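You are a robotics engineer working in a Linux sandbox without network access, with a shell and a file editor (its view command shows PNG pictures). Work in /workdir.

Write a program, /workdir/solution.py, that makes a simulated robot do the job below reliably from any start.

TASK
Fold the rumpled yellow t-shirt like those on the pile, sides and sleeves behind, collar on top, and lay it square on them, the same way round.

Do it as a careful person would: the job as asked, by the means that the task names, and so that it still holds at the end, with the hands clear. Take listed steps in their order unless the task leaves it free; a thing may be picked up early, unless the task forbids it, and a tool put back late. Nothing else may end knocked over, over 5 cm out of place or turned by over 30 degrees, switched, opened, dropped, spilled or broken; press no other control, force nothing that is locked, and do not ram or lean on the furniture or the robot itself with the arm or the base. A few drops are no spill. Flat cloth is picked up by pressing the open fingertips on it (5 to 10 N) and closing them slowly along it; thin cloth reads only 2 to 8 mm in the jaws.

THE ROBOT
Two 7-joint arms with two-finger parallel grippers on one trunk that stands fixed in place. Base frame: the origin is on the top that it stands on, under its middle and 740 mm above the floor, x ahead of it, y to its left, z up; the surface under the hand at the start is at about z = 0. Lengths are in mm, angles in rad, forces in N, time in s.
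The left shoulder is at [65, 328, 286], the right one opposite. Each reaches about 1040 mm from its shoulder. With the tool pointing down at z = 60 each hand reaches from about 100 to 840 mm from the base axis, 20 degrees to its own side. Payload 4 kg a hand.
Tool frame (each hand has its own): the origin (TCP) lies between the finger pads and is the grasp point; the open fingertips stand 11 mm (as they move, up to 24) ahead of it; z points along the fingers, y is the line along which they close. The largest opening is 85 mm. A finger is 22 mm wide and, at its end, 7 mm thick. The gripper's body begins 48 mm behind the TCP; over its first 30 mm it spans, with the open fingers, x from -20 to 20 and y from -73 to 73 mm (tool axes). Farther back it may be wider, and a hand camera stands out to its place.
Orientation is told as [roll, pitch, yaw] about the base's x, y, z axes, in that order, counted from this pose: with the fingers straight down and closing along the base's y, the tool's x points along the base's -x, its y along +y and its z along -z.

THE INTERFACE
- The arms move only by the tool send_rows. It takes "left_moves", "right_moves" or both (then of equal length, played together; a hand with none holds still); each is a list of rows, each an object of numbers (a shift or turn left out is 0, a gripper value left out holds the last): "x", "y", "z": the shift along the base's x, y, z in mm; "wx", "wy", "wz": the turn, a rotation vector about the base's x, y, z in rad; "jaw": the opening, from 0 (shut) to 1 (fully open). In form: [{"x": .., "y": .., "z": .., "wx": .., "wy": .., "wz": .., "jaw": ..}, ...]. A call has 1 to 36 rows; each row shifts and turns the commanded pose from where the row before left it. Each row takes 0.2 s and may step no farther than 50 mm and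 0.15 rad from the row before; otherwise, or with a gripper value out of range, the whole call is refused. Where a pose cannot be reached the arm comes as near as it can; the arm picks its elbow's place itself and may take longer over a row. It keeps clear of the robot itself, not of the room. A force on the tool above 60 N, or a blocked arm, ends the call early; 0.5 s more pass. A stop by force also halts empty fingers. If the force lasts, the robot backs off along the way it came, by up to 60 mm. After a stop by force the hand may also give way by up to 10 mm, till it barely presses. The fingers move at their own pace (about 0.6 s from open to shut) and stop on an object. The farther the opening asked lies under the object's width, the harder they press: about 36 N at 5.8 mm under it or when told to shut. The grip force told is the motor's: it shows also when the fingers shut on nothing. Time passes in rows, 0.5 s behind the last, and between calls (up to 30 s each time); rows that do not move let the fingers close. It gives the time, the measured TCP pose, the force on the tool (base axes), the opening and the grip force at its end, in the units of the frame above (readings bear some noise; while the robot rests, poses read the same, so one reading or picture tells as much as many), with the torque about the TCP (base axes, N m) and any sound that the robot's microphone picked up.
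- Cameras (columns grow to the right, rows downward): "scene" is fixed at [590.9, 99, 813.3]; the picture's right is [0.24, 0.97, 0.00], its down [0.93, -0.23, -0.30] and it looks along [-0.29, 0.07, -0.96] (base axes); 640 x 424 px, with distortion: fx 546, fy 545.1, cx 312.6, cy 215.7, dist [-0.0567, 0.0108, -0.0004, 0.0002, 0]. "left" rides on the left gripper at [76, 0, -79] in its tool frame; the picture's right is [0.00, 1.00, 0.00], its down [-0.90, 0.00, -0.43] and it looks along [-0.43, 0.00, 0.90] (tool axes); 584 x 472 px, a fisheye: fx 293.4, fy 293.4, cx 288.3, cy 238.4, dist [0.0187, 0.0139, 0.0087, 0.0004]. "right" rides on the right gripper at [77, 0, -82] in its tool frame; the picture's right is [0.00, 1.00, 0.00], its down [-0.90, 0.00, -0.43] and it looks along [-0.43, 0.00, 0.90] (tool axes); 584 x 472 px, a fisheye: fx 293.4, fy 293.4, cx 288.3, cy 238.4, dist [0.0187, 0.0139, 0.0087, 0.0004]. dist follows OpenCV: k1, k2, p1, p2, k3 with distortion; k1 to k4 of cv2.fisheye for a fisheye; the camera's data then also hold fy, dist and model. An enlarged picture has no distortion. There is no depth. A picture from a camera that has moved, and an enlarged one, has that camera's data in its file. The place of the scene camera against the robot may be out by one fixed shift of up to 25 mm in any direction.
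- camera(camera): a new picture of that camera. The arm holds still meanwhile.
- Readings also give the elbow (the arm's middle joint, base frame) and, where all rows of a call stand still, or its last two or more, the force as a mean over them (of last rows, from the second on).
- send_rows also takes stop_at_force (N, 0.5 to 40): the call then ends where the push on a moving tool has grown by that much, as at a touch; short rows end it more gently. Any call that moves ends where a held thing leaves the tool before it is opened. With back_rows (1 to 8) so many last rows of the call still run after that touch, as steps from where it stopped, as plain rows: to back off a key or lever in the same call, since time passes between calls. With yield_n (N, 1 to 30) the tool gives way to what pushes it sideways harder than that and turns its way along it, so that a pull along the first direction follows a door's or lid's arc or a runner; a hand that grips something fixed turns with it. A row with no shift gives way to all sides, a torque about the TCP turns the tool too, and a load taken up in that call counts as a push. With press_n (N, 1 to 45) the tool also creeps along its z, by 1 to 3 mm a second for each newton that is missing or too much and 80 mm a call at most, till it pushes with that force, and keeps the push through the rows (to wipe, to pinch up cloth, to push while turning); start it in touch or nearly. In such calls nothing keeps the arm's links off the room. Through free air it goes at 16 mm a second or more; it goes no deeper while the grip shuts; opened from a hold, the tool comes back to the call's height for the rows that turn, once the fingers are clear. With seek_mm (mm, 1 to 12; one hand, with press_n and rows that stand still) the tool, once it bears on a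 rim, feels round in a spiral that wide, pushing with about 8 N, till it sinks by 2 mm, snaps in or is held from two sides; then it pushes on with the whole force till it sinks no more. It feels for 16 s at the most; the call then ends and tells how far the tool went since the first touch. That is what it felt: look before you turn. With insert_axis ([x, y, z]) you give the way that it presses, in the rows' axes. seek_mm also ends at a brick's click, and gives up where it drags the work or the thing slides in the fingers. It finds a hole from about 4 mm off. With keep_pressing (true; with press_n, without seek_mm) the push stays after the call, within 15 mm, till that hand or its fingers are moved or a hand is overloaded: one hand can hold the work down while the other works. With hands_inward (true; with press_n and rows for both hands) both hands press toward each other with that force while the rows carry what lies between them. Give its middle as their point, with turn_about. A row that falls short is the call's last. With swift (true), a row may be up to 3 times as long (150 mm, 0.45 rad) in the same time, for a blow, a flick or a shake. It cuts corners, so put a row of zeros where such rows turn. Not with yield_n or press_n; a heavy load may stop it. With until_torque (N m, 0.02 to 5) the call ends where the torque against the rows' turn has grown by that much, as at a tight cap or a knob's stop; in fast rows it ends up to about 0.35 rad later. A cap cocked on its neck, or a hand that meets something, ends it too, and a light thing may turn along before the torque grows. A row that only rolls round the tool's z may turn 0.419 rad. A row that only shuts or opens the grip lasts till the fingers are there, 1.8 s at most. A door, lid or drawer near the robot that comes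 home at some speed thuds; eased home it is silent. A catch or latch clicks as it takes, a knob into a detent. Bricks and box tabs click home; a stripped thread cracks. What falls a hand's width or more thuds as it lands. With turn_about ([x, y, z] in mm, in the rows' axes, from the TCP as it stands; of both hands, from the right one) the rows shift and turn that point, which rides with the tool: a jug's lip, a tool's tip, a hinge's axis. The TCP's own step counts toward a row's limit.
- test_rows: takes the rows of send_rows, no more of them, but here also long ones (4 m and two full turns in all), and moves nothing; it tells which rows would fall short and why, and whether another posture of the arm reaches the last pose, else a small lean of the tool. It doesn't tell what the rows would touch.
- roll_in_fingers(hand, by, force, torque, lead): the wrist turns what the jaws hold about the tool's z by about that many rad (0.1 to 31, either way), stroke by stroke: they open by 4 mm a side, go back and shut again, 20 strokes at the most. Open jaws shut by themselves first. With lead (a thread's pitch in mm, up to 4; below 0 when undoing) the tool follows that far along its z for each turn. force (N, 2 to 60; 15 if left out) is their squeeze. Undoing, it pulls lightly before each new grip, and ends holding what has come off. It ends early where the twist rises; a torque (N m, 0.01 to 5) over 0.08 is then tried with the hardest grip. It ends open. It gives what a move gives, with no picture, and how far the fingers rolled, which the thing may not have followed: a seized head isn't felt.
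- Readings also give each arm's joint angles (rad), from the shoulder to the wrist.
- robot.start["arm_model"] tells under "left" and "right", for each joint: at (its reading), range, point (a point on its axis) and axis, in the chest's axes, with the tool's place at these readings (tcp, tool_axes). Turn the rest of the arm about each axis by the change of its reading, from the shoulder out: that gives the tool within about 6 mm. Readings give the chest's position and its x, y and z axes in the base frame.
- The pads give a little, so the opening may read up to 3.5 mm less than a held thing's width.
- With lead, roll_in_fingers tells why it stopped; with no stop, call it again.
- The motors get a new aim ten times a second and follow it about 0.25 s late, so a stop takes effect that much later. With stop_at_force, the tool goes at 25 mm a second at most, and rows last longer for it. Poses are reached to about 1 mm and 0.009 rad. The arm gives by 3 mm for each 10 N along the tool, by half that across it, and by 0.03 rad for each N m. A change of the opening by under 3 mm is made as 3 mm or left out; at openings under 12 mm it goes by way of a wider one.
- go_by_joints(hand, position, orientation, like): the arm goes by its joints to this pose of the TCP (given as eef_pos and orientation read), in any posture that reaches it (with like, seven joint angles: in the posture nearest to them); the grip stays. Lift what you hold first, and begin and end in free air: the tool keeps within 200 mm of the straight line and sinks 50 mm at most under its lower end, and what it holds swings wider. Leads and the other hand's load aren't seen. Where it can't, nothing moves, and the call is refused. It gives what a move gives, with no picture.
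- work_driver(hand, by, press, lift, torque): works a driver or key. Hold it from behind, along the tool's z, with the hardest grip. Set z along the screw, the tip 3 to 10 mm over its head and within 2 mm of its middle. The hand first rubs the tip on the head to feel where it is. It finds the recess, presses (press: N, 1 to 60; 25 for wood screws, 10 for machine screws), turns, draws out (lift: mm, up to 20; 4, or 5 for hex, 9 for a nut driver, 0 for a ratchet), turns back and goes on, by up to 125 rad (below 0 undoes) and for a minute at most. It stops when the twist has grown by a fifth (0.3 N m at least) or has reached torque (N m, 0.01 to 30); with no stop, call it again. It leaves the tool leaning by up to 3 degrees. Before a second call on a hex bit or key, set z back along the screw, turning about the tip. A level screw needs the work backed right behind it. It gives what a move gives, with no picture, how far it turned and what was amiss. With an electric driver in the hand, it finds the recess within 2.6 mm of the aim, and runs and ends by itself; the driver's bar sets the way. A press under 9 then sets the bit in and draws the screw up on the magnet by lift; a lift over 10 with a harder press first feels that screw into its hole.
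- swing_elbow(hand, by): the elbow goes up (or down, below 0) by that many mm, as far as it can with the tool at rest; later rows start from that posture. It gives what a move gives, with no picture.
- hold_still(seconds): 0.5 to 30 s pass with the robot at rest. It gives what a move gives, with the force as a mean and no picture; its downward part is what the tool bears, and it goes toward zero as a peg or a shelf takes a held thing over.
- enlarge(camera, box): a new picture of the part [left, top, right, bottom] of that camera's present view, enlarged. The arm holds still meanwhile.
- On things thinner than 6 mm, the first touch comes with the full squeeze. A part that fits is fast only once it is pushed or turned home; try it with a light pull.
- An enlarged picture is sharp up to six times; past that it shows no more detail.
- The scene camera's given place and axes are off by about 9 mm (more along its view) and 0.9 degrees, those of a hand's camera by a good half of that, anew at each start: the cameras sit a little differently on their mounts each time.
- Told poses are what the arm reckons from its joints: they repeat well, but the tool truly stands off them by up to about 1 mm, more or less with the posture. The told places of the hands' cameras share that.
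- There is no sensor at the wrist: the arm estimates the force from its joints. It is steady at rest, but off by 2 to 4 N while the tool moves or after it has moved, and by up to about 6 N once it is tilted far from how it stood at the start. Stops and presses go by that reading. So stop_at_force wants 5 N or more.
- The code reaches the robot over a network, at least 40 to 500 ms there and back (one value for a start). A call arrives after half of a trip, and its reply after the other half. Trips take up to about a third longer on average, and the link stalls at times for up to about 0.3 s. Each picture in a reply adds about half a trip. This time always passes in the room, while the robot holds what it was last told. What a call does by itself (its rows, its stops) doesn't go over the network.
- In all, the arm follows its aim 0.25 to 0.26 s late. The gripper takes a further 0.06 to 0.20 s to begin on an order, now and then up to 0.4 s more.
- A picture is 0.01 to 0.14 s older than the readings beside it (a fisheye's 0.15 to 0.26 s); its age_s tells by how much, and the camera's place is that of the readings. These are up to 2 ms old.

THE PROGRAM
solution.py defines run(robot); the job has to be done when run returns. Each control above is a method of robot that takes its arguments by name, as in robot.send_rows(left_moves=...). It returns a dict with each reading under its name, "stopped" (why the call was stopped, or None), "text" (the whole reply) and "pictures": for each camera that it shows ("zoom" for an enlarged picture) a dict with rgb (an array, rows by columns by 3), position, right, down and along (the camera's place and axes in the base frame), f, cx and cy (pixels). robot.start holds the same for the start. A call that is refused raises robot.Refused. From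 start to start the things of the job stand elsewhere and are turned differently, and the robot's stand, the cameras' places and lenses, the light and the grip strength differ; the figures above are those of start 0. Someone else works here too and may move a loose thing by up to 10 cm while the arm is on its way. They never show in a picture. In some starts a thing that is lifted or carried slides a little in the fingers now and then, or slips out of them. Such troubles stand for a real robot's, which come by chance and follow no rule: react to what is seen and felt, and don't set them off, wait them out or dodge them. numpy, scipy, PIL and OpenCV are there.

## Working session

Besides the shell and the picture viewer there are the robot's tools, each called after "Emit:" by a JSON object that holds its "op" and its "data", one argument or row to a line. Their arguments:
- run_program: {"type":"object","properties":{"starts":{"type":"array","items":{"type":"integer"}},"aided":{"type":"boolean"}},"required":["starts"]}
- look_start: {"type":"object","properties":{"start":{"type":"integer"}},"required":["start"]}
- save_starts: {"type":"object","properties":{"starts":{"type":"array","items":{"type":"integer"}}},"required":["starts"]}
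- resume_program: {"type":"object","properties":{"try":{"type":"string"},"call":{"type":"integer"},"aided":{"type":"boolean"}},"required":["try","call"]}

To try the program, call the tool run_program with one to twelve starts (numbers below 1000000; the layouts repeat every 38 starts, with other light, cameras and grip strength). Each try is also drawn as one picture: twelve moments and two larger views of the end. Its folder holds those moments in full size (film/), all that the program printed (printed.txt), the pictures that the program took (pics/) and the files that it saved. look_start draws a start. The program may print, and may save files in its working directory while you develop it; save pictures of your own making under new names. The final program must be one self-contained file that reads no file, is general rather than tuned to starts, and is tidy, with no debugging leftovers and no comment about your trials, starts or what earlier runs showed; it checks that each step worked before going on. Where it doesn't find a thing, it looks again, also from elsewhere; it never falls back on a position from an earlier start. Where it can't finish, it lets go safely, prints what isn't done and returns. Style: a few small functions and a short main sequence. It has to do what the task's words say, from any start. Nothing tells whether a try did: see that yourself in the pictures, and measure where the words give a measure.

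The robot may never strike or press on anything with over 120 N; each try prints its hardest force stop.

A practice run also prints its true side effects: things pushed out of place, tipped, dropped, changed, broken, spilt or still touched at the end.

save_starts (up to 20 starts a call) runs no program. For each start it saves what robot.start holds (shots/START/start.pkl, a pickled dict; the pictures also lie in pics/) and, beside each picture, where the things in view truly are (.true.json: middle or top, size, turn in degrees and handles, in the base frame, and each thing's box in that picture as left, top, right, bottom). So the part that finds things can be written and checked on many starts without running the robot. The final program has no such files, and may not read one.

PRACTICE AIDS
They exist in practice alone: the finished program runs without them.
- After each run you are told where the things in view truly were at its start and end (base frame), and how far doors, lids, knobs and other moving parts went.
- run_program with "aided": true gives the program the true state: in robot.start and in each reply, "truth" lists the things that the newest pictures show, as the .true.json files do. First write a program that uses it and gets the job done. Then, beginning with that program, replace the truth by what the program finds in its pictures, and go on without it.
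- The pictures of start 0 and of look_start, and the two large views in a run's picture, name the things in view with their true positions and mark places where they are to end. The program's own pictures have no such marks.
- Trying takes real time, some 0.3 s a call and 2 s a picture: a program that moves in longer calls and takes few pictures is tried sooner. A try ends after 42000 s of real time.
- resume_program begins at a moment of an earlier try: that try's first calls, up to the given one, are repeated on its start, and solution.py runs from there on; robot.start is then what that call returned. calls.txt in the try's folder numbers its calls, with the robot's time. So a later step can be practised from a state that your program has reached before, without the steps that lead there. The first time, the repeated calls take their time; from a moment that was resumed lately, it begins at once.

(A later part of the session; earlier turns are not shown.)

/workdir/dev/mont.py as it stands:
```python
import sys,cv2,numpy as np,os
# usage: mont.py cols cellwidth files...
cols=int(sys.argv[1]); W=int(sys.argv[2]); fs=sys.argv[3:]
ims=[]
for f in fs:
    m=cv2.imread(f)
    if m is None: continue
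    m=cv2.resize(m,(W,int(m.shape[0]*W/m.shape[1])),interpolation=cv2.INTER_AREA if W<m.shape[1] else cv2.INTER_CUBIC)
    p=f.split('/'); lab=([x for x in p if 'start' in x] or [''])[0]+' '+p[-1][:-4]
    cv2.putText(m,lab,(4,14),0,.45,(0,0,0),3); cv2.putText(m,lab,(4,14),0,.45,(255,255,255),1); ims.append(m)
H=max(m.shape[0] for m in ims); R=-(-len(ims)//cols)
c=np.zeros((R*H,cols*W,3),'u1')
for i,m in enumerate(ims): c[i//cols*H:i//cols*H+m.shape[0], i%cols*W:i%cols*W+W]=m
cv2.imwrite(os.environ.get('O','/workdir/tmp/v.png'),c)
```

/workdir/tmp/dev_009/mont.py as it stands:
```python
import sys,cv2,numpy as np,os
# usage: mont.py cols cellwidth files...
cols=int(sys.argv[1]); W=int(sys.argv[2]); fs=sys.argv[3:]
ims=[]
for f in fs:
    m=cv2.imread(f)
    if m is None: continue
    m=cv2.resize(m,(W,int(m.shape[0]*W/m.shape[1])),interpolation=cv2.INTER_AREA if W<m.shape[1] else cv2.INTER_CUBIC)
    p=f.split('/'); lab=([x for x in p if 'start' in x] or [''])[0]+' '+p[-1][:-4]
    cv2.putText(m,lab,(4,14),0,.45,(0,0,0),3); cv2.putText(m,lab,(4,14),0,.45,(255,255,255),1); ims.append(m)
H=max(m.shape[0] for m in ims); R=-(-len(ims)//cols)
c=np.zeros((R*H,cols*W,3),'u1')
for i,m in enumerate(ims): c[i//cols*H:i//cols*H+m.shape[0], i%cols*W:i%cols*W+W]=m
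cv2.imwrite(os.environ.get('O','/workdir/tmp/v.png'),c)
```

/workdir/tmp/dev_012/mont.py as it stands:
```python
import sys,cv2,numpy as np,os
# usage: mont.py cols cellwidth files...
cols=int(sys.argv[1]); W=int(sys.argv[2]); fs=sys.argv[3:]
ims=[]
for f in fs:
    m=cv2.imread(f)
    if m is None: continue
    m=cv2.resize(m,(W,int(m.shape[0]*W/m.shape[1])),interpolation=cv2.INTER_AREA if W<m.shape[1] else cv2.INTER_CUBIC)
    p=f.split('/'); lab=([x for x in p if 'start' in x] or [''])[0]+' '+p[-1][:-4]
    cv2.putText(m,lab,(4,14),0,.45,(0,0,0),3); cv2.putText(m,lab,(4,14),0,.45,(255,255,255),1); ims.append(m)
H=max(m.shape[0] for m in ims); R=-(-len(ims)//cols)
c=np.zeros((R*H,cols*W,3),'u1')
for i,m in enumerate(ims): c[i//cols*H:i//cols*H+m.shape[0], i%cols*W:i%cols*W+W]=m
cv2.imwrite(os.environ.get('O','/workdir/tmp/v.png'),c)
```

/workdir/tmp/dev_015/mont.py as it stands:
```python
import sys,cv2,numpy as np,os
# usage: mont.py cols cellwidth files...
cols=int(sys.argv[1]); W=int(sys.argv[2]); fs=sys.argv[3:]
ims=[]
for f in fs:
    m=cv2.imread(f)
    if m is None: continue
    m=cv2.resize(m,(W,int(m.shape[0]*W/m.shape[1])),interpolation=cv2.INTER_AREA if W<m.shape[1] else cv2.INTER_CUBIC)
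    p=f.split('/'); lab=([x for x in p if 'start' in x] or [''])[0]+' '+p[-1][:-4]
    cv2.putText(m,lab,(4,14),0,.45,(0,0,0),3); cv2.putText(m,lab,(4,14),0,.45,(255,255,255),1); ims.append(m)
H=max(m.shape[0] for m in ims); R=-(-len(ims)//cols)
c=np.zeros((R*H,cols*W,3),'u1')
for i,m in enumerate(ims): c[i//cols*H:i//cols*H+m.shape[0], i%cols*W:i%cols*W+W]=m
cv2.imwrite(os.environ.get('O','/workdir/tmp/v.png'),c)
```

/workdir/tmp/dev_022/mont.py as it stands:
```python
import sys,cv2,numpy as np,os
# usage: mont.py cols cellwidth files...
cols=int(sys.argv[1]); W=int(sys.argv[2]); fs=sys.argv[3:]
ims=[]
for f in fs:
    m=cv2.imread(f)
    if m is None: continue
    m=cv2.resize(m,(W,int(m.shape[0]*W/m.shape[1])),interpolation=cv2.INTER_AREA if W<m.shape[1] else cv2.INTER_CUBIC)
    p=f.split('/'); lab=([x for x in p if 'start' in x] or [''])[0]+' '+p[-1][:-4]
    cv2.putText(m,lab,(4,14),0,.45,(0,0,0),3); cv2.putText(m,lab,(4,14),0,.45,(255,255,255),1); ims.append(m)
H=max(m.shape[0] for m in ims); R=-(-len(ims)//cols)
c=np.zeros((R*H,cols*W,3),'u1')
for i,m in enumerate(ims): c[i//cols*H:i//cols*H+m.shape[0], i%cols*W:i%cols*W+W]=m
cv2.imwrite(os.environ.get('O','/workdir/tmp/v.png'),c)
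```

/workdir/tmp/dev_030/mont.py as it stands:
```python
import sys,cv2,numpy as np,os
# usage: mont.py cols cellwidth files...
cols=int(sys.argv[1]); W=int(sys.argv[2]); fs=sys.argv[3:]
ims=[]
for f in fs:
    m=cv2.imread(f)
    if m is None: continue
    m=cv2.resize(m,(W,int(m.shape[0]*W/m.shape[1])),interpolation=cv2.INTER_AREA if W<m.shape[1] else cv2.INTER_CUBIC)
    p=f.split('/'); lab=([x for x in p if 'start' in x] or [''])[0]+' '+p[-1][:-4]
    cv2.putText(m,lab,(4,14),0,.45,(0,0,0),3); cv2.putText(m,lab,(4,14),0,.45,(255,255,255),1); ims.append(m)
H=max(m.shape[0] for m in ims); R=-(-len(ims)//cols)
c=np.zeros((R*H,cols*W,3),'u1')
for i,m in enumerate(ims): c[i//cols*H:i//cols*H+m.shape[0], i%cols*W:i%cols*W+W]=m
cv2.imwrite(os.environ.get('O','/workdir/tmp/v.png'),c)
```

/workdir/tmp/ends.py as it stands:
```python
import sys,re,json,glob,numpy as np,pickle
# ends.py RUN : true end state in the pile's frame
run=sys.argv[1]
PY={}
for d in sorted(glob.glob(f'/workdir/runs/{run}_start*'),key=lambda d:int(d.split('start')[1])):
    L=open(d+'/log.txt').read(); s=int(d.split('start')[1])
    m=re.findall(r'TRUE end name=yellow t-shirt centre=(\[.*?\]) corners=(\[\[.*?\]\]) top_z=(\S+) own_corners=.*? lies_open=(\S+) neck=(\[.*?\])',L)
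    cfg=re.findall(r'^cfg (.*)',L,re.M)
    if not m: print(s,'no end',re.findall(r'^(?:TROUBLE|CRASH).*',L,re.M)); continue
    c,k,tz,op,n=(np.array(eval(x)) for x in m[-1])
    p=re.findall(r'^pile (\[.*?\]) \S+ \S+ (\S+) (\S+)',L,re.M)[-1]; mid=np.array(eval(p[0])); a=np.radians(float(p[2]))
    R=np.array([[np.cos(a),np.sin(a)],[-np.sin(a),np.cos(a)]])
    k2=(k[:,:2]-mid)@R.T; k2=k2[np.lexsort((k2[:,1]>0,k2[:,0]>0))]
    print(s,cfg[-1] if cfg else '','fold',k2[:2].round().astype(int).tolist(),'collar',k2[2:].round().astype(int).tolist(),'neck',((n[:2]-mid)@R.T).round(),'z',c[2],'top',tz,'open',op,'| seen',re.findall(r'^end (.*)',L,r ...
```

Emit:
{"op": "run_program", "data": {
  "starts": [51,56,43,58,48,59,69,68,54,57,71,61],
  "aided": true
}}

```text
start 51: the program ran to its end; ended at 306 s after 119 calls; force stops 0; side effects: none; picture: runs/030_start51/film.png
truly, at the start (base frame, mm): yellow t-shirt middle [541.0, -187.0, 32.0], its own corners (two of the hem, then the upper outer ends) [[511.0, -113.0, 1.0], [542.0, -179.0, 1.0], [463.0, -265.0, 1.0], [596.0, -110.0, 1.0]], the middle of its top edge [546.0, -273.0, 5.0], 21% lying open
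truly, at the end (base frame, mm): yellow t-shirt middle [889.0, -198.0, 56.0], its own corners (two of the hem, then the upper outer ends) [[784.0, -113.0, 45.0], [961.0, -124.0, 51.0], [981.0, -134.0, 57.0], [883.0, -164.0, 48.0]], the middle of its top edge [872.0, -82.0, 44.0], 30% lying open

start 56: the program ran to its end; ended at 1004 s after 391 calls; force stops 2, the hardest at 66 N; side effects: none; picture: runs/030_start56/film.png
truly, at the start (base frame, mm): yellow t-shirt middle [205.0, 72.0, 32.0], its own corners (two of the hem, then the upper outer ends) [[129.0, 96.0, 1.0], [200.0, 78.0, 1.0], [215.0, -38.0, 1.0], [181.0, 164.0, 1.0]], the middle of its top edge [275.0, 20.0, 5.0], 21% lying open; folded green t-shirt middle [469.0, 276.0, 31.0], turned 46.0 degrees; folded blue t-shirt middle [467.0, 289.0, 10.0], turned 44.0 degrees
truly, at the end (base frame, mm): yellow t-shirt middle [322.0, 38.0, 8.0], its own corners (two of the hem, then the upper outer ends) [[190.0, -174.0, 9.0], [78.0, 89.0, 4.0], [283.0, 246.0, 6.0], [445.0, -9.0, 29.0]], the middle of its top edge [379.0, 41.0, 24.0], 66% lying open; folded green t-shirt middle [450.0, 261.0, 31.0], turned 55.0 degrees; folded blue t-shirt middle [472.0, 317.0, 10.0], turned 56.0 degrees
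Not done: the shirt does not come to lie flat

start 43: the program ran to its end; ended at 407 s after 154 calls; force stops 0; side effects: none; picture: runs/030_start43/film.png
truly, at the start (base frame, mm): yellow t-shirt middle [294.0, 77.0, 32.0], its own corners (two of the hem, then the upper outer ends) [[233.0, 128.0, 1.0], [292.0, 84.0, 1.0], [262.0, -29.0, 1.0], [307.0, 171.0, 1.0]], the middle of its top edge [340.0, 3.0, 5.0], 21% lying open; folded green t-shirt middle [540.0, 346.0, 31.0], turned 46.0 degrees; folded blue t-shirt middle [538.0, 359.0, 10.0], turned 44.0 degrees
truly, at the end (base frame, mm): yellow t-shirt middle [566.0, 333.0, 56.0], its own corners (two of the hem, then the upper outer ends) [[469.0, 345.0, 49.0], [540.0, 423.0, 49.0], [560.0, 367.0, 57.0], [550.0, 216.0, 50.0]], the middle of its top edge [472.0, 423.0, 43.0], 30% lying open; folded green t-shirt middle [540.0, 346.0, 31.0], turned 46.0 degrees; folded blue t-shirt middle [538.0, 359.0, 10.0], turned 44.0 degrees

start 58: the program ran to its end; ended at 321 s after 122 calls; force stops 0; side effects: none; picture: runs/030_start58/film.png
truly, at the start (base frame, mm): yellow t-shirt middle [300.0, -59.0, 32.0], its own corners (two of the hem, then the upper outer ends) [[234.0, -15.0, 1.0], [297.0, -52.0, 1.0], [280.0, -167.0, 1.0], [302.0, 36.0, 1.0]], the middle of its top edge [354.0, -127.0, 5.0], 21% lying open; folded green t-shirt middle [540.0, 205.0, 31.0], turned 46.0 degrees; folded blue t-shirt middle [538.0, 218.0, 10.0], turned 44.0 degrees
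truly, at the end (base frame, mm): yellow t-shirt middle [544.0, 194.0, 53.0], its own corners (two of the hem, then the upper outer ends) [[418.0, 155.0, 9.0], [531.0, 285.0, 62.0], [519.0, 212.0, 54.0], [496.0, 208.0, 52.0]], the middle of its top edge [465.0, 288.0, 43.0], 32% lying open; folded green t-shirt middle [540.0, 205.0, 31.0], turned 46.0 degrees; folded blue t-shirt middle [538.0, 218.0, 10.0], turned 44.0 degrees

start 48: the program ran to its end; ended at 334 s after 118 calls; force stops 0; side effects: none; picture: runs/030_start48/film.png
truly, at the start (base frame, mm): yellow t-shirt middle [622.0, 6.0, 32.0], its own corners (two of the hem, then the upper outer ends) [[574.0, 69.0, 1.0], [621.0, 13.0, 1.0], [567.0, -90.0, 1.0], [655.0, 94.0, 1.0]], the middle of its top edge [649.0, -77.0, 5.0], 21% lying open; folded green t-shirt middle [823.0, 276.0, 31.0], turned 46.0 degrees
truly, at the end (base frame, mm): yellow t-shirt middle [845.0, 271.0, 56.0], its own corners (two of the hem, then the upper outer ends) [[741.0, 284.0, 48.0], [850.0, 346.0, 45.0], [846.0, 358.0, 45.0], [826.0, 312.0, 54.0]], the middle of its top edge [760.0, 366.0, 43.0], 31% lying open

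start 59: the program ran to its end; ended at 363 s after 130 calls; force stops 0; side effects: none; picture: runs/030_start59/film.png
truly, at the start (base frame, mm): yellow t-shirt middle [405.0, 216.0, 32.0], its own corners (two of the hem, then the upper outer ends) [[357.0, 279.0, 1.0], [405.0, 224.0, 1.0], [351.0, 120.0, 1.0], [438.0, 305.0, 1.0]], the middle of its top edge [434.0, 134.0, 5.0], 20% lying open; folded green t-shirt middle [681.0, 417.0, 31.0], turned 46.0 degrees; folded blue t-shirt middle [679.0, 430.0, 10.0], turned 44.0 degrees
truly, at the end (base frame, mm): yellow t-shirt middle [691.0, 412.0, 55.0], its own corners (two of the hem, then the upper outer ends) [[596.0, 422.0, 50.0], [700.0, 509.0, 47.0], [693.0, 449.0, 58.0], [648.0, 409.0, 56.0]], the middle of its top edge [582.0, 486.0, 40.0], 32% lying open

start 69: the program ran to its end; ended at 306 s after 126 calls; force stops 0; side effects: none; picture: runs/030_start69/film.png
truly, at the start (base frame, mm): yellow t-shirt middle [617.0, 82.0, 32.0], its own corners (two of the hem, then the upper outer ends) [[539.0, 70.0, 1.0], [610.0, 85.0, 1.0], [676.0, -11.0, 1.0], [555.0, 154.0, 1.0]], the middle of its top edge [703.0, 68.0, 5.0], 20% lying open; folded green t-shirt middle [587.0, 376.0, 31.0], turned 91.0 degrees; folded blue t-shirt middle [576.0, 384.0, 10.0], turned 89.0 degrees
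truly, at the end (base frame, mm): yellow t-shirt middle [616.0, 377.0, 55.0], its own corners (two of the hem, then the upper outer ends) [[558.0, 309.0, 46.0], [536.0, 433.0, 50.0], [570.0, 426.0, 58.0], [596.0, 376.0, 55.0]], the middle of its top edge [489.0, 357.0, 43.0], 30% lying open; folded green t-shirt middle [587.0, 376.0, 31.0], turned 91.0 degrees; folded blue t-shirt middle [576.0, 384.0, 10.0], turned 89.0 degrees

start 68: the program ran to its end; ended at 317 s after 120 calls; force stops 0; side effects: none; picture: runs/030_start68/film.png
truly, at the start (base frame, mm): yellow t-shirt middle [526.0, 24.0, 32.0], its own corners (two of the hem, then the upper outer ends) [[448.0, 10.0, 1.0], [519.0, 26.0, 1.0], [586.0, -69.0, 1.0], [463.0, 94.0, 1.0]], the middle of its top edge [612.0, 11.0, 5.0], 21% lying open; folded green t-shirt middle [487.0, 377.0, 31.0], turned 91.0 degrees; folded blue t-shirt middle [476.0, 384.0, 10.0], turned 89.0 degrees
truly, at the end (base frame, mm): yellow t-shirt middle [505.0, 377.0, 54.0], its own corners (two of the hem, then the upper outer ends) [[432.0, 299.0, 51.0], [432.0, 420.0, 52.0], [456.0, 450.0, 62.0], [484.0, 367.0, 47.0]], the middle of its top edge [386.0, 365.0, 43.0], 30% lying open; folded green t-shirt middle [487.0, 377.0, 31.0], turned 91.0 degrees; folded blue t-shirt middle [476.0, 384.0, 10.0], turned 89.0 degrees

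start 54: the program ran to its end; ended at 321 s after 127 calls; force stops 0; side effects: none; picture: runs/030_start54/film.png
truly, at the start (base frame, mm): yellow t-shirt middle [430.0, 25.0, 32.0], its own corners (two of the hem, then the upper outer ends) [[356.0, 53.0, 1.0], [426.0, 31.0, 1.0], [436.0, -85.0, 1.0], [411.0, 118.0, 1.0]], the middle of its top edge [498.0, -29.0, 5.0], 21% lying open; folded green t-shirt middle [387.0, 377.0, 31.0], turned 91.0 degrees; folded blue t-shirt middle [376.0, 384.0, 10.0], turned 89.0 degrees
truly, at the end (base frame, mm): yellow t-shirt middle [405.0, 381.0, 55.0], its own corners (two of the hem, then the upper outer ends) [[338.0, 336.0, 49.0], [345.0, 439.0, 49.0], [369.0, 374.0, 51.0], [374.0, 390.0, 59.0]], the middle of its top edge [271.0, 372.0, 42.0], 31% lying open; folded green t-shirt middle [387.0, 377.0, 31.0], turned 91.0 degrees; folded blue t-shirt middle [376.0, 384.0, 10.0], turned 89.0 degrees

start 57: the program ran to its end; ended at 751 s after 279 calls; force stops 0; side effects: none; picture: runs/030_start57/film.png
truly, at the start (base frame, mm): yellow t-shirt middle [552.0, 159.0, 32.0], its own corners (two of the hem, then the upper outer ends) [[501.0, 99.0, 1.0], [545.0, 156.0, 1.0], [658.0, 125.0, 1.0], [459.0, 173.0, 1.0]], the middle of its top edge [627.0, 203.0, 5.0], 20% lying open; folded green t-shirt middle [290.0, 399.0, 31.0], turned 136.0 degrees; folded blue t-shirt middle [277.0, 396.0, 10.0], turned 134.0 degrees
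truly, at the end (base frame, mm): yellow t-shirt middle [301.0, 415.0, 55.0], its own corners (two of the hem, then the upper outer ends) [[289.0, 324.0, 48.0], [205.0, 390.0, 57.0], [250.0, 442.0, 56.0], [312.0, 366.0, 51.0]], the middle of its top edge [227.0, 319.0, 43.0], 29% lying open; folded green t-shirt middle [290.0, 399.0, 31.0], turned 136.0 degrees; folded blue t-shirt middle [277.0, 396.0, 10.0], turned 134.0 degrees

start 71: the program ran to its end; ended at 342 s after 132 calls; force stops 0; side effects: none; picture: runs/030_start71/film.png
truly, at the start (base frame, mm): yellow t-shirt middle [562.0, 201.0, 32.0], its own corners (two of the hem, then the upper outer ends) [[518.0, 135.0, 1.0], [555.0, 198.0, 1.0], [671.0, 180.0, 1.0], [468.0, 204.0, 1.0]], the middle of its top edge [631.0, 254.0, 5.0], 21% lying open; folded green t-shirt middle [290.0, 398.0, 31.0], turned 136.0 degrees; folded blue t-shirt middle [277.0, 396.0, 10.0], turned 134.0 degrees
truly, at the end (base frame, mm): yellow t-shirt middle [301.0, 414.0, 55.0], its own corners (two of the hem, then the upper outer ends) [[306.0, 318.0, 55.0], [218.0, 402.0, 54.0], [237.0, 430.0, 58.0], [292.0, 398.0, 47.0]], the middle of its top edge [217.0, 317.0, 43.0], 31% lying open; folded green t-shirt middle [290.0, 398.0, 31.0], turned 136.0 degrees; folded blue t-shirt middle [277.0, 396.0, 10.0], turned 134.0 degrees

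start 61: the program ran to its end; ended at 336 s after 129 calls; force stops 0; side effects: none; picture: runs/030_start61/film.png
truly, at the start (base frame, mm): yellow t-shirt middle [334.0, 66.0, 32.0], its own corners (two of the hem, then the upper outer ends) [[256.0, 82.0, 1.0], [329.0, 71.0, 1.0], [357.0, -42.0, 1.0], [301.0, 155.0, 1.0]], the middle of its top edge [410.0, 23.0, 5.0], 21% lying open; folded green t-shirt middle [287.0, 377.0, 31.0], turned 91.0 degrees; folded blue t-shirt middle [276.0, 384.0, 10.0], turned 89.0 degrees
truly, at the end (base frame, mm): yellow t-shirt middle [305.0, 387.0, 57.0], its own corners (two of the hem, then the upper outer ends) [[242.0, 305.0, 54.0], [230.0, 451.0, 45.0], [240.0, 394.0, 43.0], [261.0, 421.0, 62.0]], the middle of its top edge [186.0, 400.0, 43.0], 29% lying open; folded green t-shirt middle [287.0, 377.0, 31.0], turned 91.0 degrees; folded blue t-shirt middle [276.0, 384.0, 10.0], turned 89.0 degrees
```

```bash
cd /workdir/tmp; python3 ends.py 030; cd ../runs; grep -E "TROUBLE|MISSED|CRASH" 030_*/log.txt | cut -c1-200; python3 ../dev/mont.py 5 330 030_*/z_end*.png
```

```text
43 {} fold [[-113, -94], [-110, 80]] collar [[114, -89], [121, 45]] neck [109. -11.] z 56.0 top 80.0 open 0.3 | seen [-92.41, 92.74] [-116.63, 102.66] loose 8.5 fill 0.87
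48 {} fold [[-134, -91], [-111, 80]] collar [[96, -100], [103, 84]] neck [108. -24.] z 56.0 top 78.0 open 0.31 | seen [-104.93, 83.61] [-116.72, 115.1] loose 4.03 fill 0.9
51 {} fold [[-111, -100], [-96, 77]] collar [[105, -87], [79, 102]] neck [106.   1.] z 56.0 top 86.0 open 0.3 | seen [-103.87, 93.94] [-107.61, 106.4] loose 12.67 fill 0.87
54 {} fold [[-116, -92], [-116, 87]] collar [[118, -84], [98, 99]] neck [116.   0.] z 55.0 top 77.0 open 0.31 | seen [-88.83, 88.58] [-119.72, 119.43] loose 10.46 fill 0.9
56 {} fold [[-113, -93], [-125, 109]] collar [[100, -93], [101, 93]] neck [111. -15.] z 46.0 top 69.0 open 0.37 | seen [-96.3, 135.95] [-116.8, 116.05] loose 20.83 fill 0.83
57 {} fold [[-111, -86], [-117, 84]] collar [[105, -82], [114, 61]] neck [103.   8.] z 55.0 top 74.0 open 0.29 | seen [-86.81, 85.48] [-114.55, 111.87] loose 8.49 fill 0.9
58 {} fold [[-104, -99], [-108, 91]] collar [[101, -100], [96, 104]] neck [113. -14.] z 53.0 top 76.0 open 0.32 | seen [-93.02, 106.28] [-109.24, 116.03] loose 2.2 fill 0.93
59 {} fold [[-107, -94], [-113, 83]] collar [[120, -80], [102, 105]] neck [121.  17.] z 55.0 top 75.0 open 0.32 | seen [-91.38, 93.78] [-115.63, 115.44] loose 7.93 fill 0.9
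61 {} fold [[-95, -84], [-107, 92]] collar [[86, -111], [95, 74]] neck [104. -26.] z 57.0 top 82.0 open 0.29 | seen [-102.62, 86.23] [-115.02, 109.86] loose 5.41 fill 0.86
68 {} fold [[-111, -92], [-117, 87]] collar [[108, -75], [88, 107]] neck [105.   9.] z 54.0 top 76.0 open 0.3 | seen [-90.77, 95.13] [-112.78, 115.59] loose 3.26 fill 0.9
69 {} fold [[-120, -91], [-136, 78]] collar [[98, -75], [79, 100]] neck [100.  12.] z 55.0 top 78.0 open 0.3 | seen [-77.74, 90.9] [-119.25, 106.81] loose 4.15 fill 0.91
71 {} fold [[-111, -98], [-118, 93]] collar [[110, -81], [98, 91]] neck [110.   4.] z 55.0 top 77.0 open 0.31 | seen [-95.73, 93.95] [-117.24, 118.87] loose 4.48 fill 0.92
030_start56/log.txt:TROUBLE stopped in row 3 (right hand): the arm was blocked (hand on the other arm); the commanded pose is now the measured one
030_start56/log.txt:TROUBLE the shirt on the pile is not neat
030_start56/log.txt:TROUBLE a pinch missed the cloth
030_start56/log.txt:TROUBLE the cloth slipped from the fingers
030_start56/log.txt:TROUBLE the hands did not get to the cloth
030_start56/log.txt:TROUBLE the shirt does not come to lie flat
```

View /workdir/tmp/v.png

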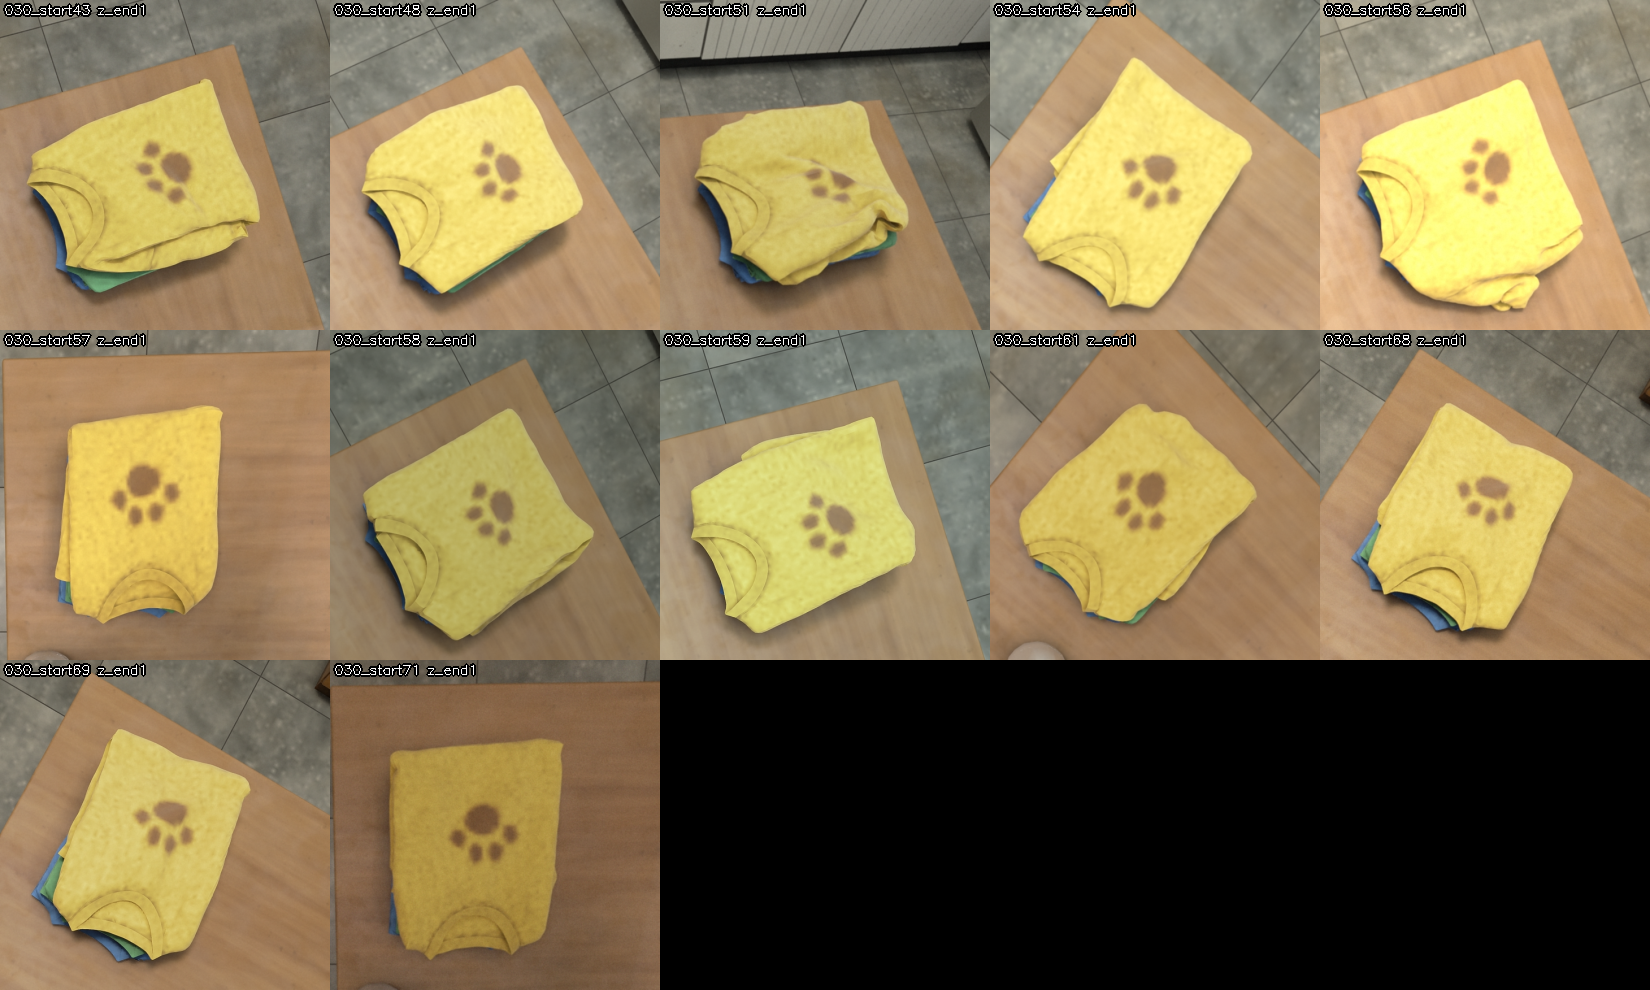

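```bash
cd /workdir/runs; for s in 43 56 58; do echo "== $s"; grep -vE "^  " 030_start$s/log.txt | sed -n '4,36p' | cut -c1-250; done; grep -B3 -A1 -E "blocked|stopped" 030_start56/log.txt | grep -v "open_out" | cut -c1-330 | head -40; python3 ../dev/mont.py 6 290 $(ls 030_start43/d*.png | sed -n '2p;4,14p') $(ls 030_start56/d*.png | sed -n '5,12p') $(ls 030_start58/d*.png | sed -n '5,9p') 030_start58/z_side1.png
```

```text
== 43
pile [546.26, 342.18] 179.29 218.63 40.0 138.67
place [131.61, 14.97, 9.8] room 7.25 total 19.54
costs [5.07, 0.19, 0.77, 2.06, 4.19]
hem 0 [0.0, 0.0, 0.0] [0.0, 0.0] 378.0
tips [[283.63, -13.98], [301.74, 152.82]] [[-0.66, -0.75], [0.23, 0.97]] right left None 0
place [300.91, 145.78, -78.55] room 1.62 total 6.37
hem 0.94 [301.73, 140.25, -84.01] [-153.57, 155.04] 250.14
pile [545.72, 342.57] 179.37 219.1 40.0 138.18
hemcost 5.0
track lay_out 5.0 left: [438.7, 131.55, 5.0, 2.47, 0.0, -0.0, 0.0] -> [121.75, 154.33, 8.0, 4.1, 0.12, 0.26, 0.0] right: [162.53, 99.74, 5.0, 4.04, 0.0, -0.0, 0.0] -> [169.06, -119.62, 8.0, 5.67, 0.12, -0.11, 0.0]
hem 0.91 [117.93, 13.1, 3.0] [-154.14, 158.88] 424.39
print 0.0
neck [429.97, 5.57]
flat [110.89, 3.42, 10.89] [-157.36, 152.47] [12.04, 416.35] 434.48
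side -1.0 [[61.51, -122.71], [242.49, -128.51]] [[61.51, -55.12], [242.49, -53.64]]
track fold 0.32 right: [194.47, -105.47, 5.0, 6.47, 0.0, -0.0, 0.0] -> [181.71, -39.1, 10.0, 6.47, 0.08, -0.39, 0.0] left: [373.28, -76.98, 5.0, 3.12, 0.0, -0.0, 0.0] -> [359.14, -3.46, 20.0, 3.12, 0.08, -0.39, 0.0]
edges [[-98.0, 62.0], [-89.0, 156.0], [-90.0, 150.0], [-92.0, 157.0], [-151.0, 190.0], [-132.0, 198.0], [-94.0, 182.0]] [9.4, 413.16] -151.97 198.26
side -1.0 [[248.96, -119.49]] [[248.96, -62.81]]
track fold 0.0 left: [379.61, -70.83, 5.0, 3.1, 0.0, -0.0, 0.0] -> [369.74, -15.01, 20.0, 3.1, 0.07, -0.39, 0.0]
edges [[-104.0, 80.0], [-94.0, 154.0], [-91.0, 150.0], [-88.0, 156.0], [-120.0, 193.0], [-116.0, 199.0], [-91.0, 176.0]] [8.38, 411.7] -131.51 199.05
side -1.0 [[272.41, -87.16]] [[272.41, -62.16]]
track fold 0.0 left: [397.49, -35.18, 5.0, 3.28, 0.0, 0.0, 0.0] -> [393.46, -10.51, 20.0, 3.28, 0.06, -0.39, 0.0]
edges [[-107.0, 79.0], [-95.0, 154.0], [-90.0, 151.0], [-77.0, 158.0], [-72.0, 191.0], [-80.0, 198.0], [-87.0, 175.0]] [8.0, 413.51] -107.45 197.89
side 1.0 [[48.48, 120.81], [353.77, 159.89]] [[48.48, 56.72], [353.77, 23.48]]
track fold 1.01 right: [141.64, 135.31, 5.0, 3.3, -0.0, 0.0, 0.0] -> [151.87, 72.05, 10.0, 3.3, -0.06, 0.39, 0.0] left: [436.76, 222.65, 5.0, 3.07, -0.0, 0.0, 0.0] -> [458.54, 87.99, 20.0, 3.07, -0.06, 0.39, 0.0]
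edges [[-109.0, 64.0], [-96.0, 73.0], [-89.0, 80.0], [-78.0, 85.0], [-74.0, 87.0], [-81.0, 86.0], [-88.0, 83.0]] [6.31, 415.38] -109.67 87.73
half [109.0, -3.2, 12.38] [[35.86, -67.68], [56.43, 67.68]] [[373.89, -67.68], [373.89, 67.68]] 30.0
track fold 2.85 right: [158.53, -61.62, 5.0, 1.79, 0.0, -0.0, 0.0] -> [459.4, 4.39, 26.0, 1.79, -0.39, -0.09, 0.0] left: [149.61, 75.01, 5.0, 4.61, 0.0, -0.0, 0.0] -> [430.39, 136.62, 26.0, 4.93, -0.39, -0.09, 0.0]
packet [-0.97, -114.52] [221.83, 91.19] [[0.0, 217.0], [0.0, 208.0], [9.0, 210.0]]
pile [546.33, 342.22] 179.51 217.71 40.0 138.12
carry 3.68 0.06 219.95 182.64
track stack 3.68 right: [326.56, -24.07, 6.68, 1.76, -0.04, 0.21, 0.0] -> [575.06, 239.47, 64.0, 1.01, -0.28, 0.59, 0.0] left: [305.44, 88.61, 5.4, 4.9, -0.01, 0.05, 0.0] -> [651.59, 324.84, 64.0, 3.98, -0.32, 0.4, 0.0]
end [-92.41, 92.74] [-116.63, 102.66] loose 8.5 fill 0.87
== 56
pile [472.65, 275.6] 186.09 224.8 32.0 136.79
place [154.96, 41.53, -25.27] room 21.17 total 44.1
costs [9.53, 0.49, 0.08, 6.05, 6.79]
hem 0 [0.0, 0.0, 0.0] [0.0, 0.0] 290.0
tips [[224.1, -17.68], [183.59, 151.13]] [[-0.46, -0.89], [-0.26, 0.97]] right left None 0
place [287.45, 73.27, -91.11] room 6.07 total 21.83
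hem 0.92 [264.15, 51.78, -99.01] [-136.52, 136.99] 260.28
tips [[127.46, -160.81], [251.22, -180.6]] [[-0.99, -0.11], [0.56, -0.83]] right left False 1
place [208.89, -4.86, 46.64] room 4.83 total 15.31
TROUBLE stopped in row 3 (right hand): the arm was blocked (hand on the other arm); the commanded pose is now the measured one
hem 0.77 [315.62, 92.13, -81.01] [-136.48, 122.82] 180.34
tips [[223.62, -3.86], [353.57, -53.58]] [[-0.71, -0.71], [1.0, -0.04]] left right None 0
place [288.11, 72.35, -90.97] room 6.48 total 22.92
hem 0.93 [270.83, 17.7, -91.51] [-144.33, 157.05] 208.74
pile [473.02, 275.27] 185.91 225.69 32.0 136.74
hemcost 9.85
track lay_out 9.85 left: [406.93, -10.3, 5.0, 2.35, 0.0, 0.0, 0.0] -> [228.21, 163.93, 8.0, 3.49, -0.0, 0.09, 0.0] right: [123.04, -7.59, 5.0, 3.92, -0.0, 0.0, 0.0] -> [107.03, -92.82, 8.0, 5.06, 0.18, -0.09, 0.0]
hem 0.91 [150.56, 57.21, -27.0] [-156.14, 157.34] 375.1
print 0.0
flat [150.71, 57.91, -26.56] [-157.63, 156.64] [0.72, 314.41] 376.63
side -1.0 [[46.25, -126.36], [236.17, -123.4]] [[46.25, -57.62], [236.17, -64.98]]
track fold 0.64 left: [135.58, -75.8, 5.0, -0.46, 0.0, 0.0, 0.0] -> [166.32, -14.31, 10.0, -0.46, -0.18, -0.36, 0.0] right: [306.78, -158.06, 5.0, 2.58, 0.0, 0.0, 0.0] -> [332.91, -105.8, 20.0, 2.58, -0.18, -0.36, 0.0]
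edges [[-85.0, 143.0], [-86.0, 156.0], [-88.0, 156.0], [-90.0, 157.0], [-159.0, 166.0], [46.0, 176.0], [0.0, 0.0]] [0.14, 312.14] -161.09 180.72
side -1.0 [[256.14, -91.99]] [[256.14, -66.99]]
track fold 0.0 left: [342.92, -140.4, 5.0, 2.12, 0.0, 0.0, 0.0] -> [354.13, -118.05, 20.0, 2.12, -0.18, -0.36, 0.0]
edges [[-90.0, 144.0], [-91.0, 157.0], [-92.0, 157.0], [-91.0, 157.0], [-146.0, 167.0], [54.0, 178.0], [0.0, 0.0]] [0.63, 307.54] -146.48 181.16
side 1.0 [[41.76, 122.35], [341.75, 145.95]] [[41.76, 61.55], [341.75, 43.96]]
track fold 0.0 left: [247.87, 146.05, 5.0, 2.68, 0.0, 0.0, 0.0] -> [220.92, 91.55, 10.0, 2.68, 0.18, 0.36, 0.0] right: [527.24, 34.23, 5.0, 2.73, 0.0, 0.0, 0.0] -> [482.04, -57.2, 20.0, 2.73, 0.18, 0.36, 0.0]
edges [[-87.0, 87.0], [-92.0, 91.0], [-92.0, 94.0], [-90.0, 93.0], [-147.0, 91.0], [0.0, 64.0], [0.0, 0.0]] [2.63, 329.84] -147.69 93.92
half [154.71, 53.51, -27.92] [[44.52, -70.95], [34.91, 70.95]] [[373.75, -70.95], [373.75, 70.95]] 170.0
track fold 17.36 right: [160.83, -30.03, 5.0, 1.69, 0.0, 0.0, 0.0] -> [301.52, -104.58, 26.0, 1.08, -0.35, 0.19, 0.0] left: [218.78, 99.86, 5.0, 4.23, 0.0, 0.0, 0.0] -> [367.97, 20.81, 26.0, 4.23, -0.35, 0.19, 0.0]
packet [-0.91, -174.99] [227.83, 104.06] [[8.0, 215.0], [0.0, 218.0], [1.0, 220.0]]
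side -1.0 [[149.03, -141.99]] [[149.03, -44.37]]
== 58
pile [540.06, 202.07] 186.05 227.38 40.0 138.81
place [215.9, 22.02, -32.9] room 8.65 total 21.66
costs [1.87, 0.07, 0.04, 5.52, 5.52]
hem 0 [0.0, 0.0, 0.0] [0.0, 0.0] 377.99
tips [[289.18, -150.88], [295.76, 23.96]] [[-0.6, -0.8], [0.02, 1.0]] right left None 0
place [357.12, 20.95, -97.5] room 3.26 total 20.12
hem 0.96 [371.66, 12.72, -106.51] [-160.8, 160.22] 280.94
pile [539.69, 202.48] 186.12 227.33 40.0 137.91
hemcost 9.04
track lay_out 9.04 left: [507.24, -50.79, 5.0, 2.07, 0.0, 0.0, 0.0] -> [309.46, 140.9, 8.0, 3.35, 0.13, -0.08, 0.0] right: [218.1, 33.79, 5.0, 3.64, -0.0, 0.0, 0.0] -> [145.84, -112.06, 8.0, 4.92, 0.16, -0.12, 0.0]
hem 0.97 [205.52, 43.33, -34.5] [-160.08, 160.16] 381.58
print 0.0
flat [205.73, 43.6, -34.25] [-160.02, 159.49] [0.0, 349.25] 382.31
side -1.0 [[29.91, -126.95], [305.39, -176.21]] [[29.91, -57.17], [305.39, -13.9]]
track fold 0.05 left: [159.02, -78.17, 5.0, 2.54, -0.0, 0.0, 0.0] -> [198.28, -20.49, 10.0, 2.54, -0.23, -0.33, 0.0] right: [359.02, -273.91, 5.0, 2.14, 0.0, 0.0, 0.0] -> [450.36, -139.73, 20.0, 2.14, -0.23, -0.33, 0.0]
edges [[-81.0, 148.0], [-83.0, 159.0], [-88.0, 159.0], [-92.0, 159.0], [-87.0, 203.0], [-100.0, 234.0], [129.0, 187.0]] [4.1, 351.44] -104.79 236.39
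side 1.0 [[42.01, 129.04], [337.69, 203.44]] [[42.01, 55.08], [337.69, -13.32]]
track fold 0.14 left: [310.52, 127.55, 5.0, 2.55, 0.0, 0.0, 0.0] -> [269.28, 66.15, 10.0, 2.55, 0.22, 0.33, 0.0] right: [597.46, 24.47, 5.0, 2.39, 0.0, 0.0, 0.0] -> [476.61, -155.48, 20.0, 2.39, 0.22, 0.33, 0.0]
edges [[-83.0, 80.0], [-84.0, 85.0], [-87.0, 91.0], [-92.0, 94.0], [-91.0, 94.0], [-107.0, 95.0], [74.0, 78.0]] [5.6, 371.06] -111.02 97.55
half [204.03, 44.75, -34.76] [[38.35, -71.06], [37.85, 71.06]] [[380.66, -71.06], [380.66, 71.06]] 110.0
track fold 7.0 right: [195.02, -35.49, 5.0, 1.58, -0.0, 0.0, 0.0] -> [385.87, -167.95, 26.0, 0.96, -0.33, 0.23, 0.0] left: [275.64, 81.55, 5.0, 4.11, 0.0, 0.0, 0.0] -> [466.9, -51.19, 26.0, 4.11, -0.33, 0.23, 0.0]
packet [-0.73, -103.5] [222.54, 103.04] [[1.0, 204.0], [-0.0, 212.0], [7.0, 223.0]]
pile [539.62, 202.14] 186.77 227.87 40.0 138.01
carry 6.36 0.04 221.32 191.4
track stack 6.36 right: [266.42, -71.0, 5.11, 1.34, 0.0, 0.01, 0.0] -> [565.73, 95.63, 64.0, 0.88, -0.45, 0.4, 0.0] left: [338.63, 29.07, 5.51, 4.09, 0.04, 0.05, 0.0] -> [648.28, 187.35, 64.0, 3.98, -0.23, 0.35, 0.0]
end [-93.02, 106.28] [-109.24, 116.03] loose 2.2 fill 0.93
  follow[3] t=101.9 r=325 l:[184, 150, 128] F[0, 2, 1] w2.1 q-0.6,-1.4 r:[224, -17, 128] F[-1, 0, 1] w3.6 q-0.7,-2.0
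place [287.45, 73.27, -91.11] room 6.07 total 21.83
--
  pinch[3] t=147.6 r=1054 l:[264, -200, 30] F[-1, 2, 2] w47.3 q-0.6,-2.2 r:[108, -157, 31] F[3, -1, 10] w47.6 q-0.3,-0.0
  pinch[16] t=151.4 r=1149 l:[253, -183, 29] F[2, -1, 7] w4.4 q-0.5,-2.2 r:[128, -156, 32] F[-3, -2, 9] w2.3 q-0.3,0.1
  follow[3] t=152.7 r=1180 l:[250, -178, 127] F[0, 1, 0] w4.4 q-0.6,-2.2 r:[129, -158, 128] F[-1, -2, 0] w2.3 q-0.6,0.3
place [208.89, -4.86, 46.64] room 4.83 total 15.31
  follow[22] t=162.6 r=1428 l:[437, -4, 368] F[27, -18, 5] w3.9 q-0.8,-1.2 r:[326, -23, 372] F[-29, 20, -5] w2.1 q-0.3,-0.5 left hand out of reach, approached as far as the arm can: row 1 (row 1: the arm would meet the other arm; short by 14.0 mm and 0.017 rad) stops so far: 2
  follow[21] t=163.4 r=1451 l:[431, -12, 370] F[21, -25, 14] w3.9 q-0.8,-1.2 r:[317, -36, 376] F[-21, 26, -12] w2.1 q-0.3,-0.5 left hand out of reach, approached as far as the arm can: row 1 (row 1: the arm would meet the other arm; short by 41.0 mm and 0.07 rad) stops so far: 2
  follow[21] t=164.4 r=1480 l:[389, -19, 371] F[27, -27, 18] w3.9 q-0.7,-1.3 r:[279, -53, 379] F[-26, 29, -16] w2.1 q-0.4,-0.4 left hand out of reach, approached as far as the arm can: row 2 (row 2: the arm would meet the other arm; short by 37.0 mm and 0.07 rad) stops so far: 2
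  follow[12] t=165.9 r=1518 l:[370, 10, 338] F[0, 0, -1] w3.9 q-0.7,-1.4 r:[257, -25, 350] F[-1, 1, 0] w2.1 q-0.4,-0.4 left hand out of reach, approached as far as the arm can: row 2 (row 2: the arm would meet the other arm; short by 32.0 mm and 0.07 rad) right hand out of reach, approached as far as the arm can: row 2 (row 2: t
TROUBLE stopped in row 3 (right hand): the arm was blocked (hand on the other arm); the commanded pose is now the measured one
  let_go[6] t=168.1 r=1556 l:[373, 8, 471] F[6, -12, 10] w28.1 q-0.7,-1.4 r:[253, -22, 473] F[-7, 13, -9] w28.1 q-0.4,-0.4 stops so far: 3
  travel[13] t=169.2 r=1558 l:[391, 10, 465] F[2, 2, 0] w28.1 q-0.7,-1.4 r:[263, -35, 465] F[-1, 0, 0] w28.1 q-0.4,-0.3 stops so far: 4, the hardest at 66 N stopped in row 3 (right hand): the force on the tool passed its limit at 66 N (the readings are from after the stop) (hand on the other arm); the commanded pose is now the m
  travel[11] t=171.9 r=1560 l:[389, 378, 400] F[-1, 2, -1] w85.3 q-0.4,0.1 r:[391, -380, 400] F[0, 0, 1] w85.3 q0.2,0.2 stops so far: 4, the hardest at 66 N
--
  pinch[3] t=191.8 r=1602 l:[209, -22, 29] F[1, 1, 1] w47.3 q-0.4,2.2 r:[376, -55, 30] F[1, -1, 0] w47.3 q-0.4,-2.7 stops so far: 4, the hardest at 66 N
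  pinch[16] t=195.6 r=1765 l:[223, -6, 30] F[-1, 1, 8] w4.4 q-0.4,2.2 r:[356, -52, 28] F[1, -1, 5] w3.9 q-0.3,-2.8 stops so far: 4, the hardest at 66 N
  follow[3] t=196.8 r=1811 l:[224, -2, 128] F[0, 1, 0] w4.4 q-0.6,2.4 r:[351, -55, 128] F[1, 0, -1] w3.9 q-0.4,-2.6 stops so far: 4, the hardest at 66 N
place [288.11, 72.35, -90.97] room 6.48 total 22.92
--
  follow[3] t=561.0 r=4425 l:[150, 32, 128] F[0, 2, 0] w4.4 q-0.5,0.6 r:[206, -151, 128] F[1, -2, 0] w4.4 q-0.6,-0.9 stops so far: 4, the hardest at 66 N
place [271.64, 80.62, -91.04] room 3.89 total 10.09
--
  follow[3] t=647.0 r=4863 l:[435, 117, 127] F[-1, 2, 0] w2.3 q-0.2,-0.3 r:[156, -18, 128] F[-2, 1, 0] w3.1 q-0.6,-0.6 stops so far: 4, the hardest at 66 N
place [289.37, 71.06, -92.25] room 6.39 total 20.47
--
hem 0.74 [118.13, -13.16, 0.0] [-142.66, 170.69] 361.86
tips [[168.24, -146.27], [351.69, 158.08]] [[-0.19, -0.98], [0.52, 0.86]] right left None 0
  travel[14] t=690.6 r=5105 l:[364, 179, 129] F[0, 0, 0] w47.3 q-0.2,-0.0 r:[165, -166, 129] F[0, 0, 0] w47.3 q-0.6,-1.4 stops so far: 4, the hardest at 66 N
  pinch[3] t=692.1 r=5110 l:[363, 177, 38] F[-1, 2, 4] w47.6 q-0.1,-0.1 r:[166, -166, 31] F[0, -1, 1] w47.3 q-0.3,-1.7 stops so far: 5, the hardest at 66 N stopped in row 3 (left hand): the force on the tool passed its limit at 60 N (the readings are from after the stop); the commanded pose is now the measured one
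TROUBLE the hands did not get to the cloth
--
  follow[3] t=718.0 r=5220 l:[444, -2, 126] F[0, 2, 0] w2.9 q-0.3,1.1 r:[162, -151, 128] F[1, -1, 0] w4.4 q-0.7,-1.7 stops so far: 5, the hardest at 66 N
place [336.85, 86.9, -94.7] room 12.89 total 37.65
--
  follow[3] t=766.4 r=5493 l:[440, -13, 126] F[0, 1, -1] w2.1 q-0.3,0.7 r:[159, -96, 129] F[1, 0, 1] w3.1 q-0.6,-0.3 stops so far: 5, the hardest at 66 N
place [327.36, 81.83, -96.7] room 9.53 total 25.07
--
  follow[3] t=815.2 r=5745 l:[440, 75, 127] F[0, 1, 0] w3.1 q-0.2,-0.0 r:[142, -87, 128] F[0, 0, 0] w3.9 q-0.5,0.5 stops so far: 5, the hardest at 66 N
```

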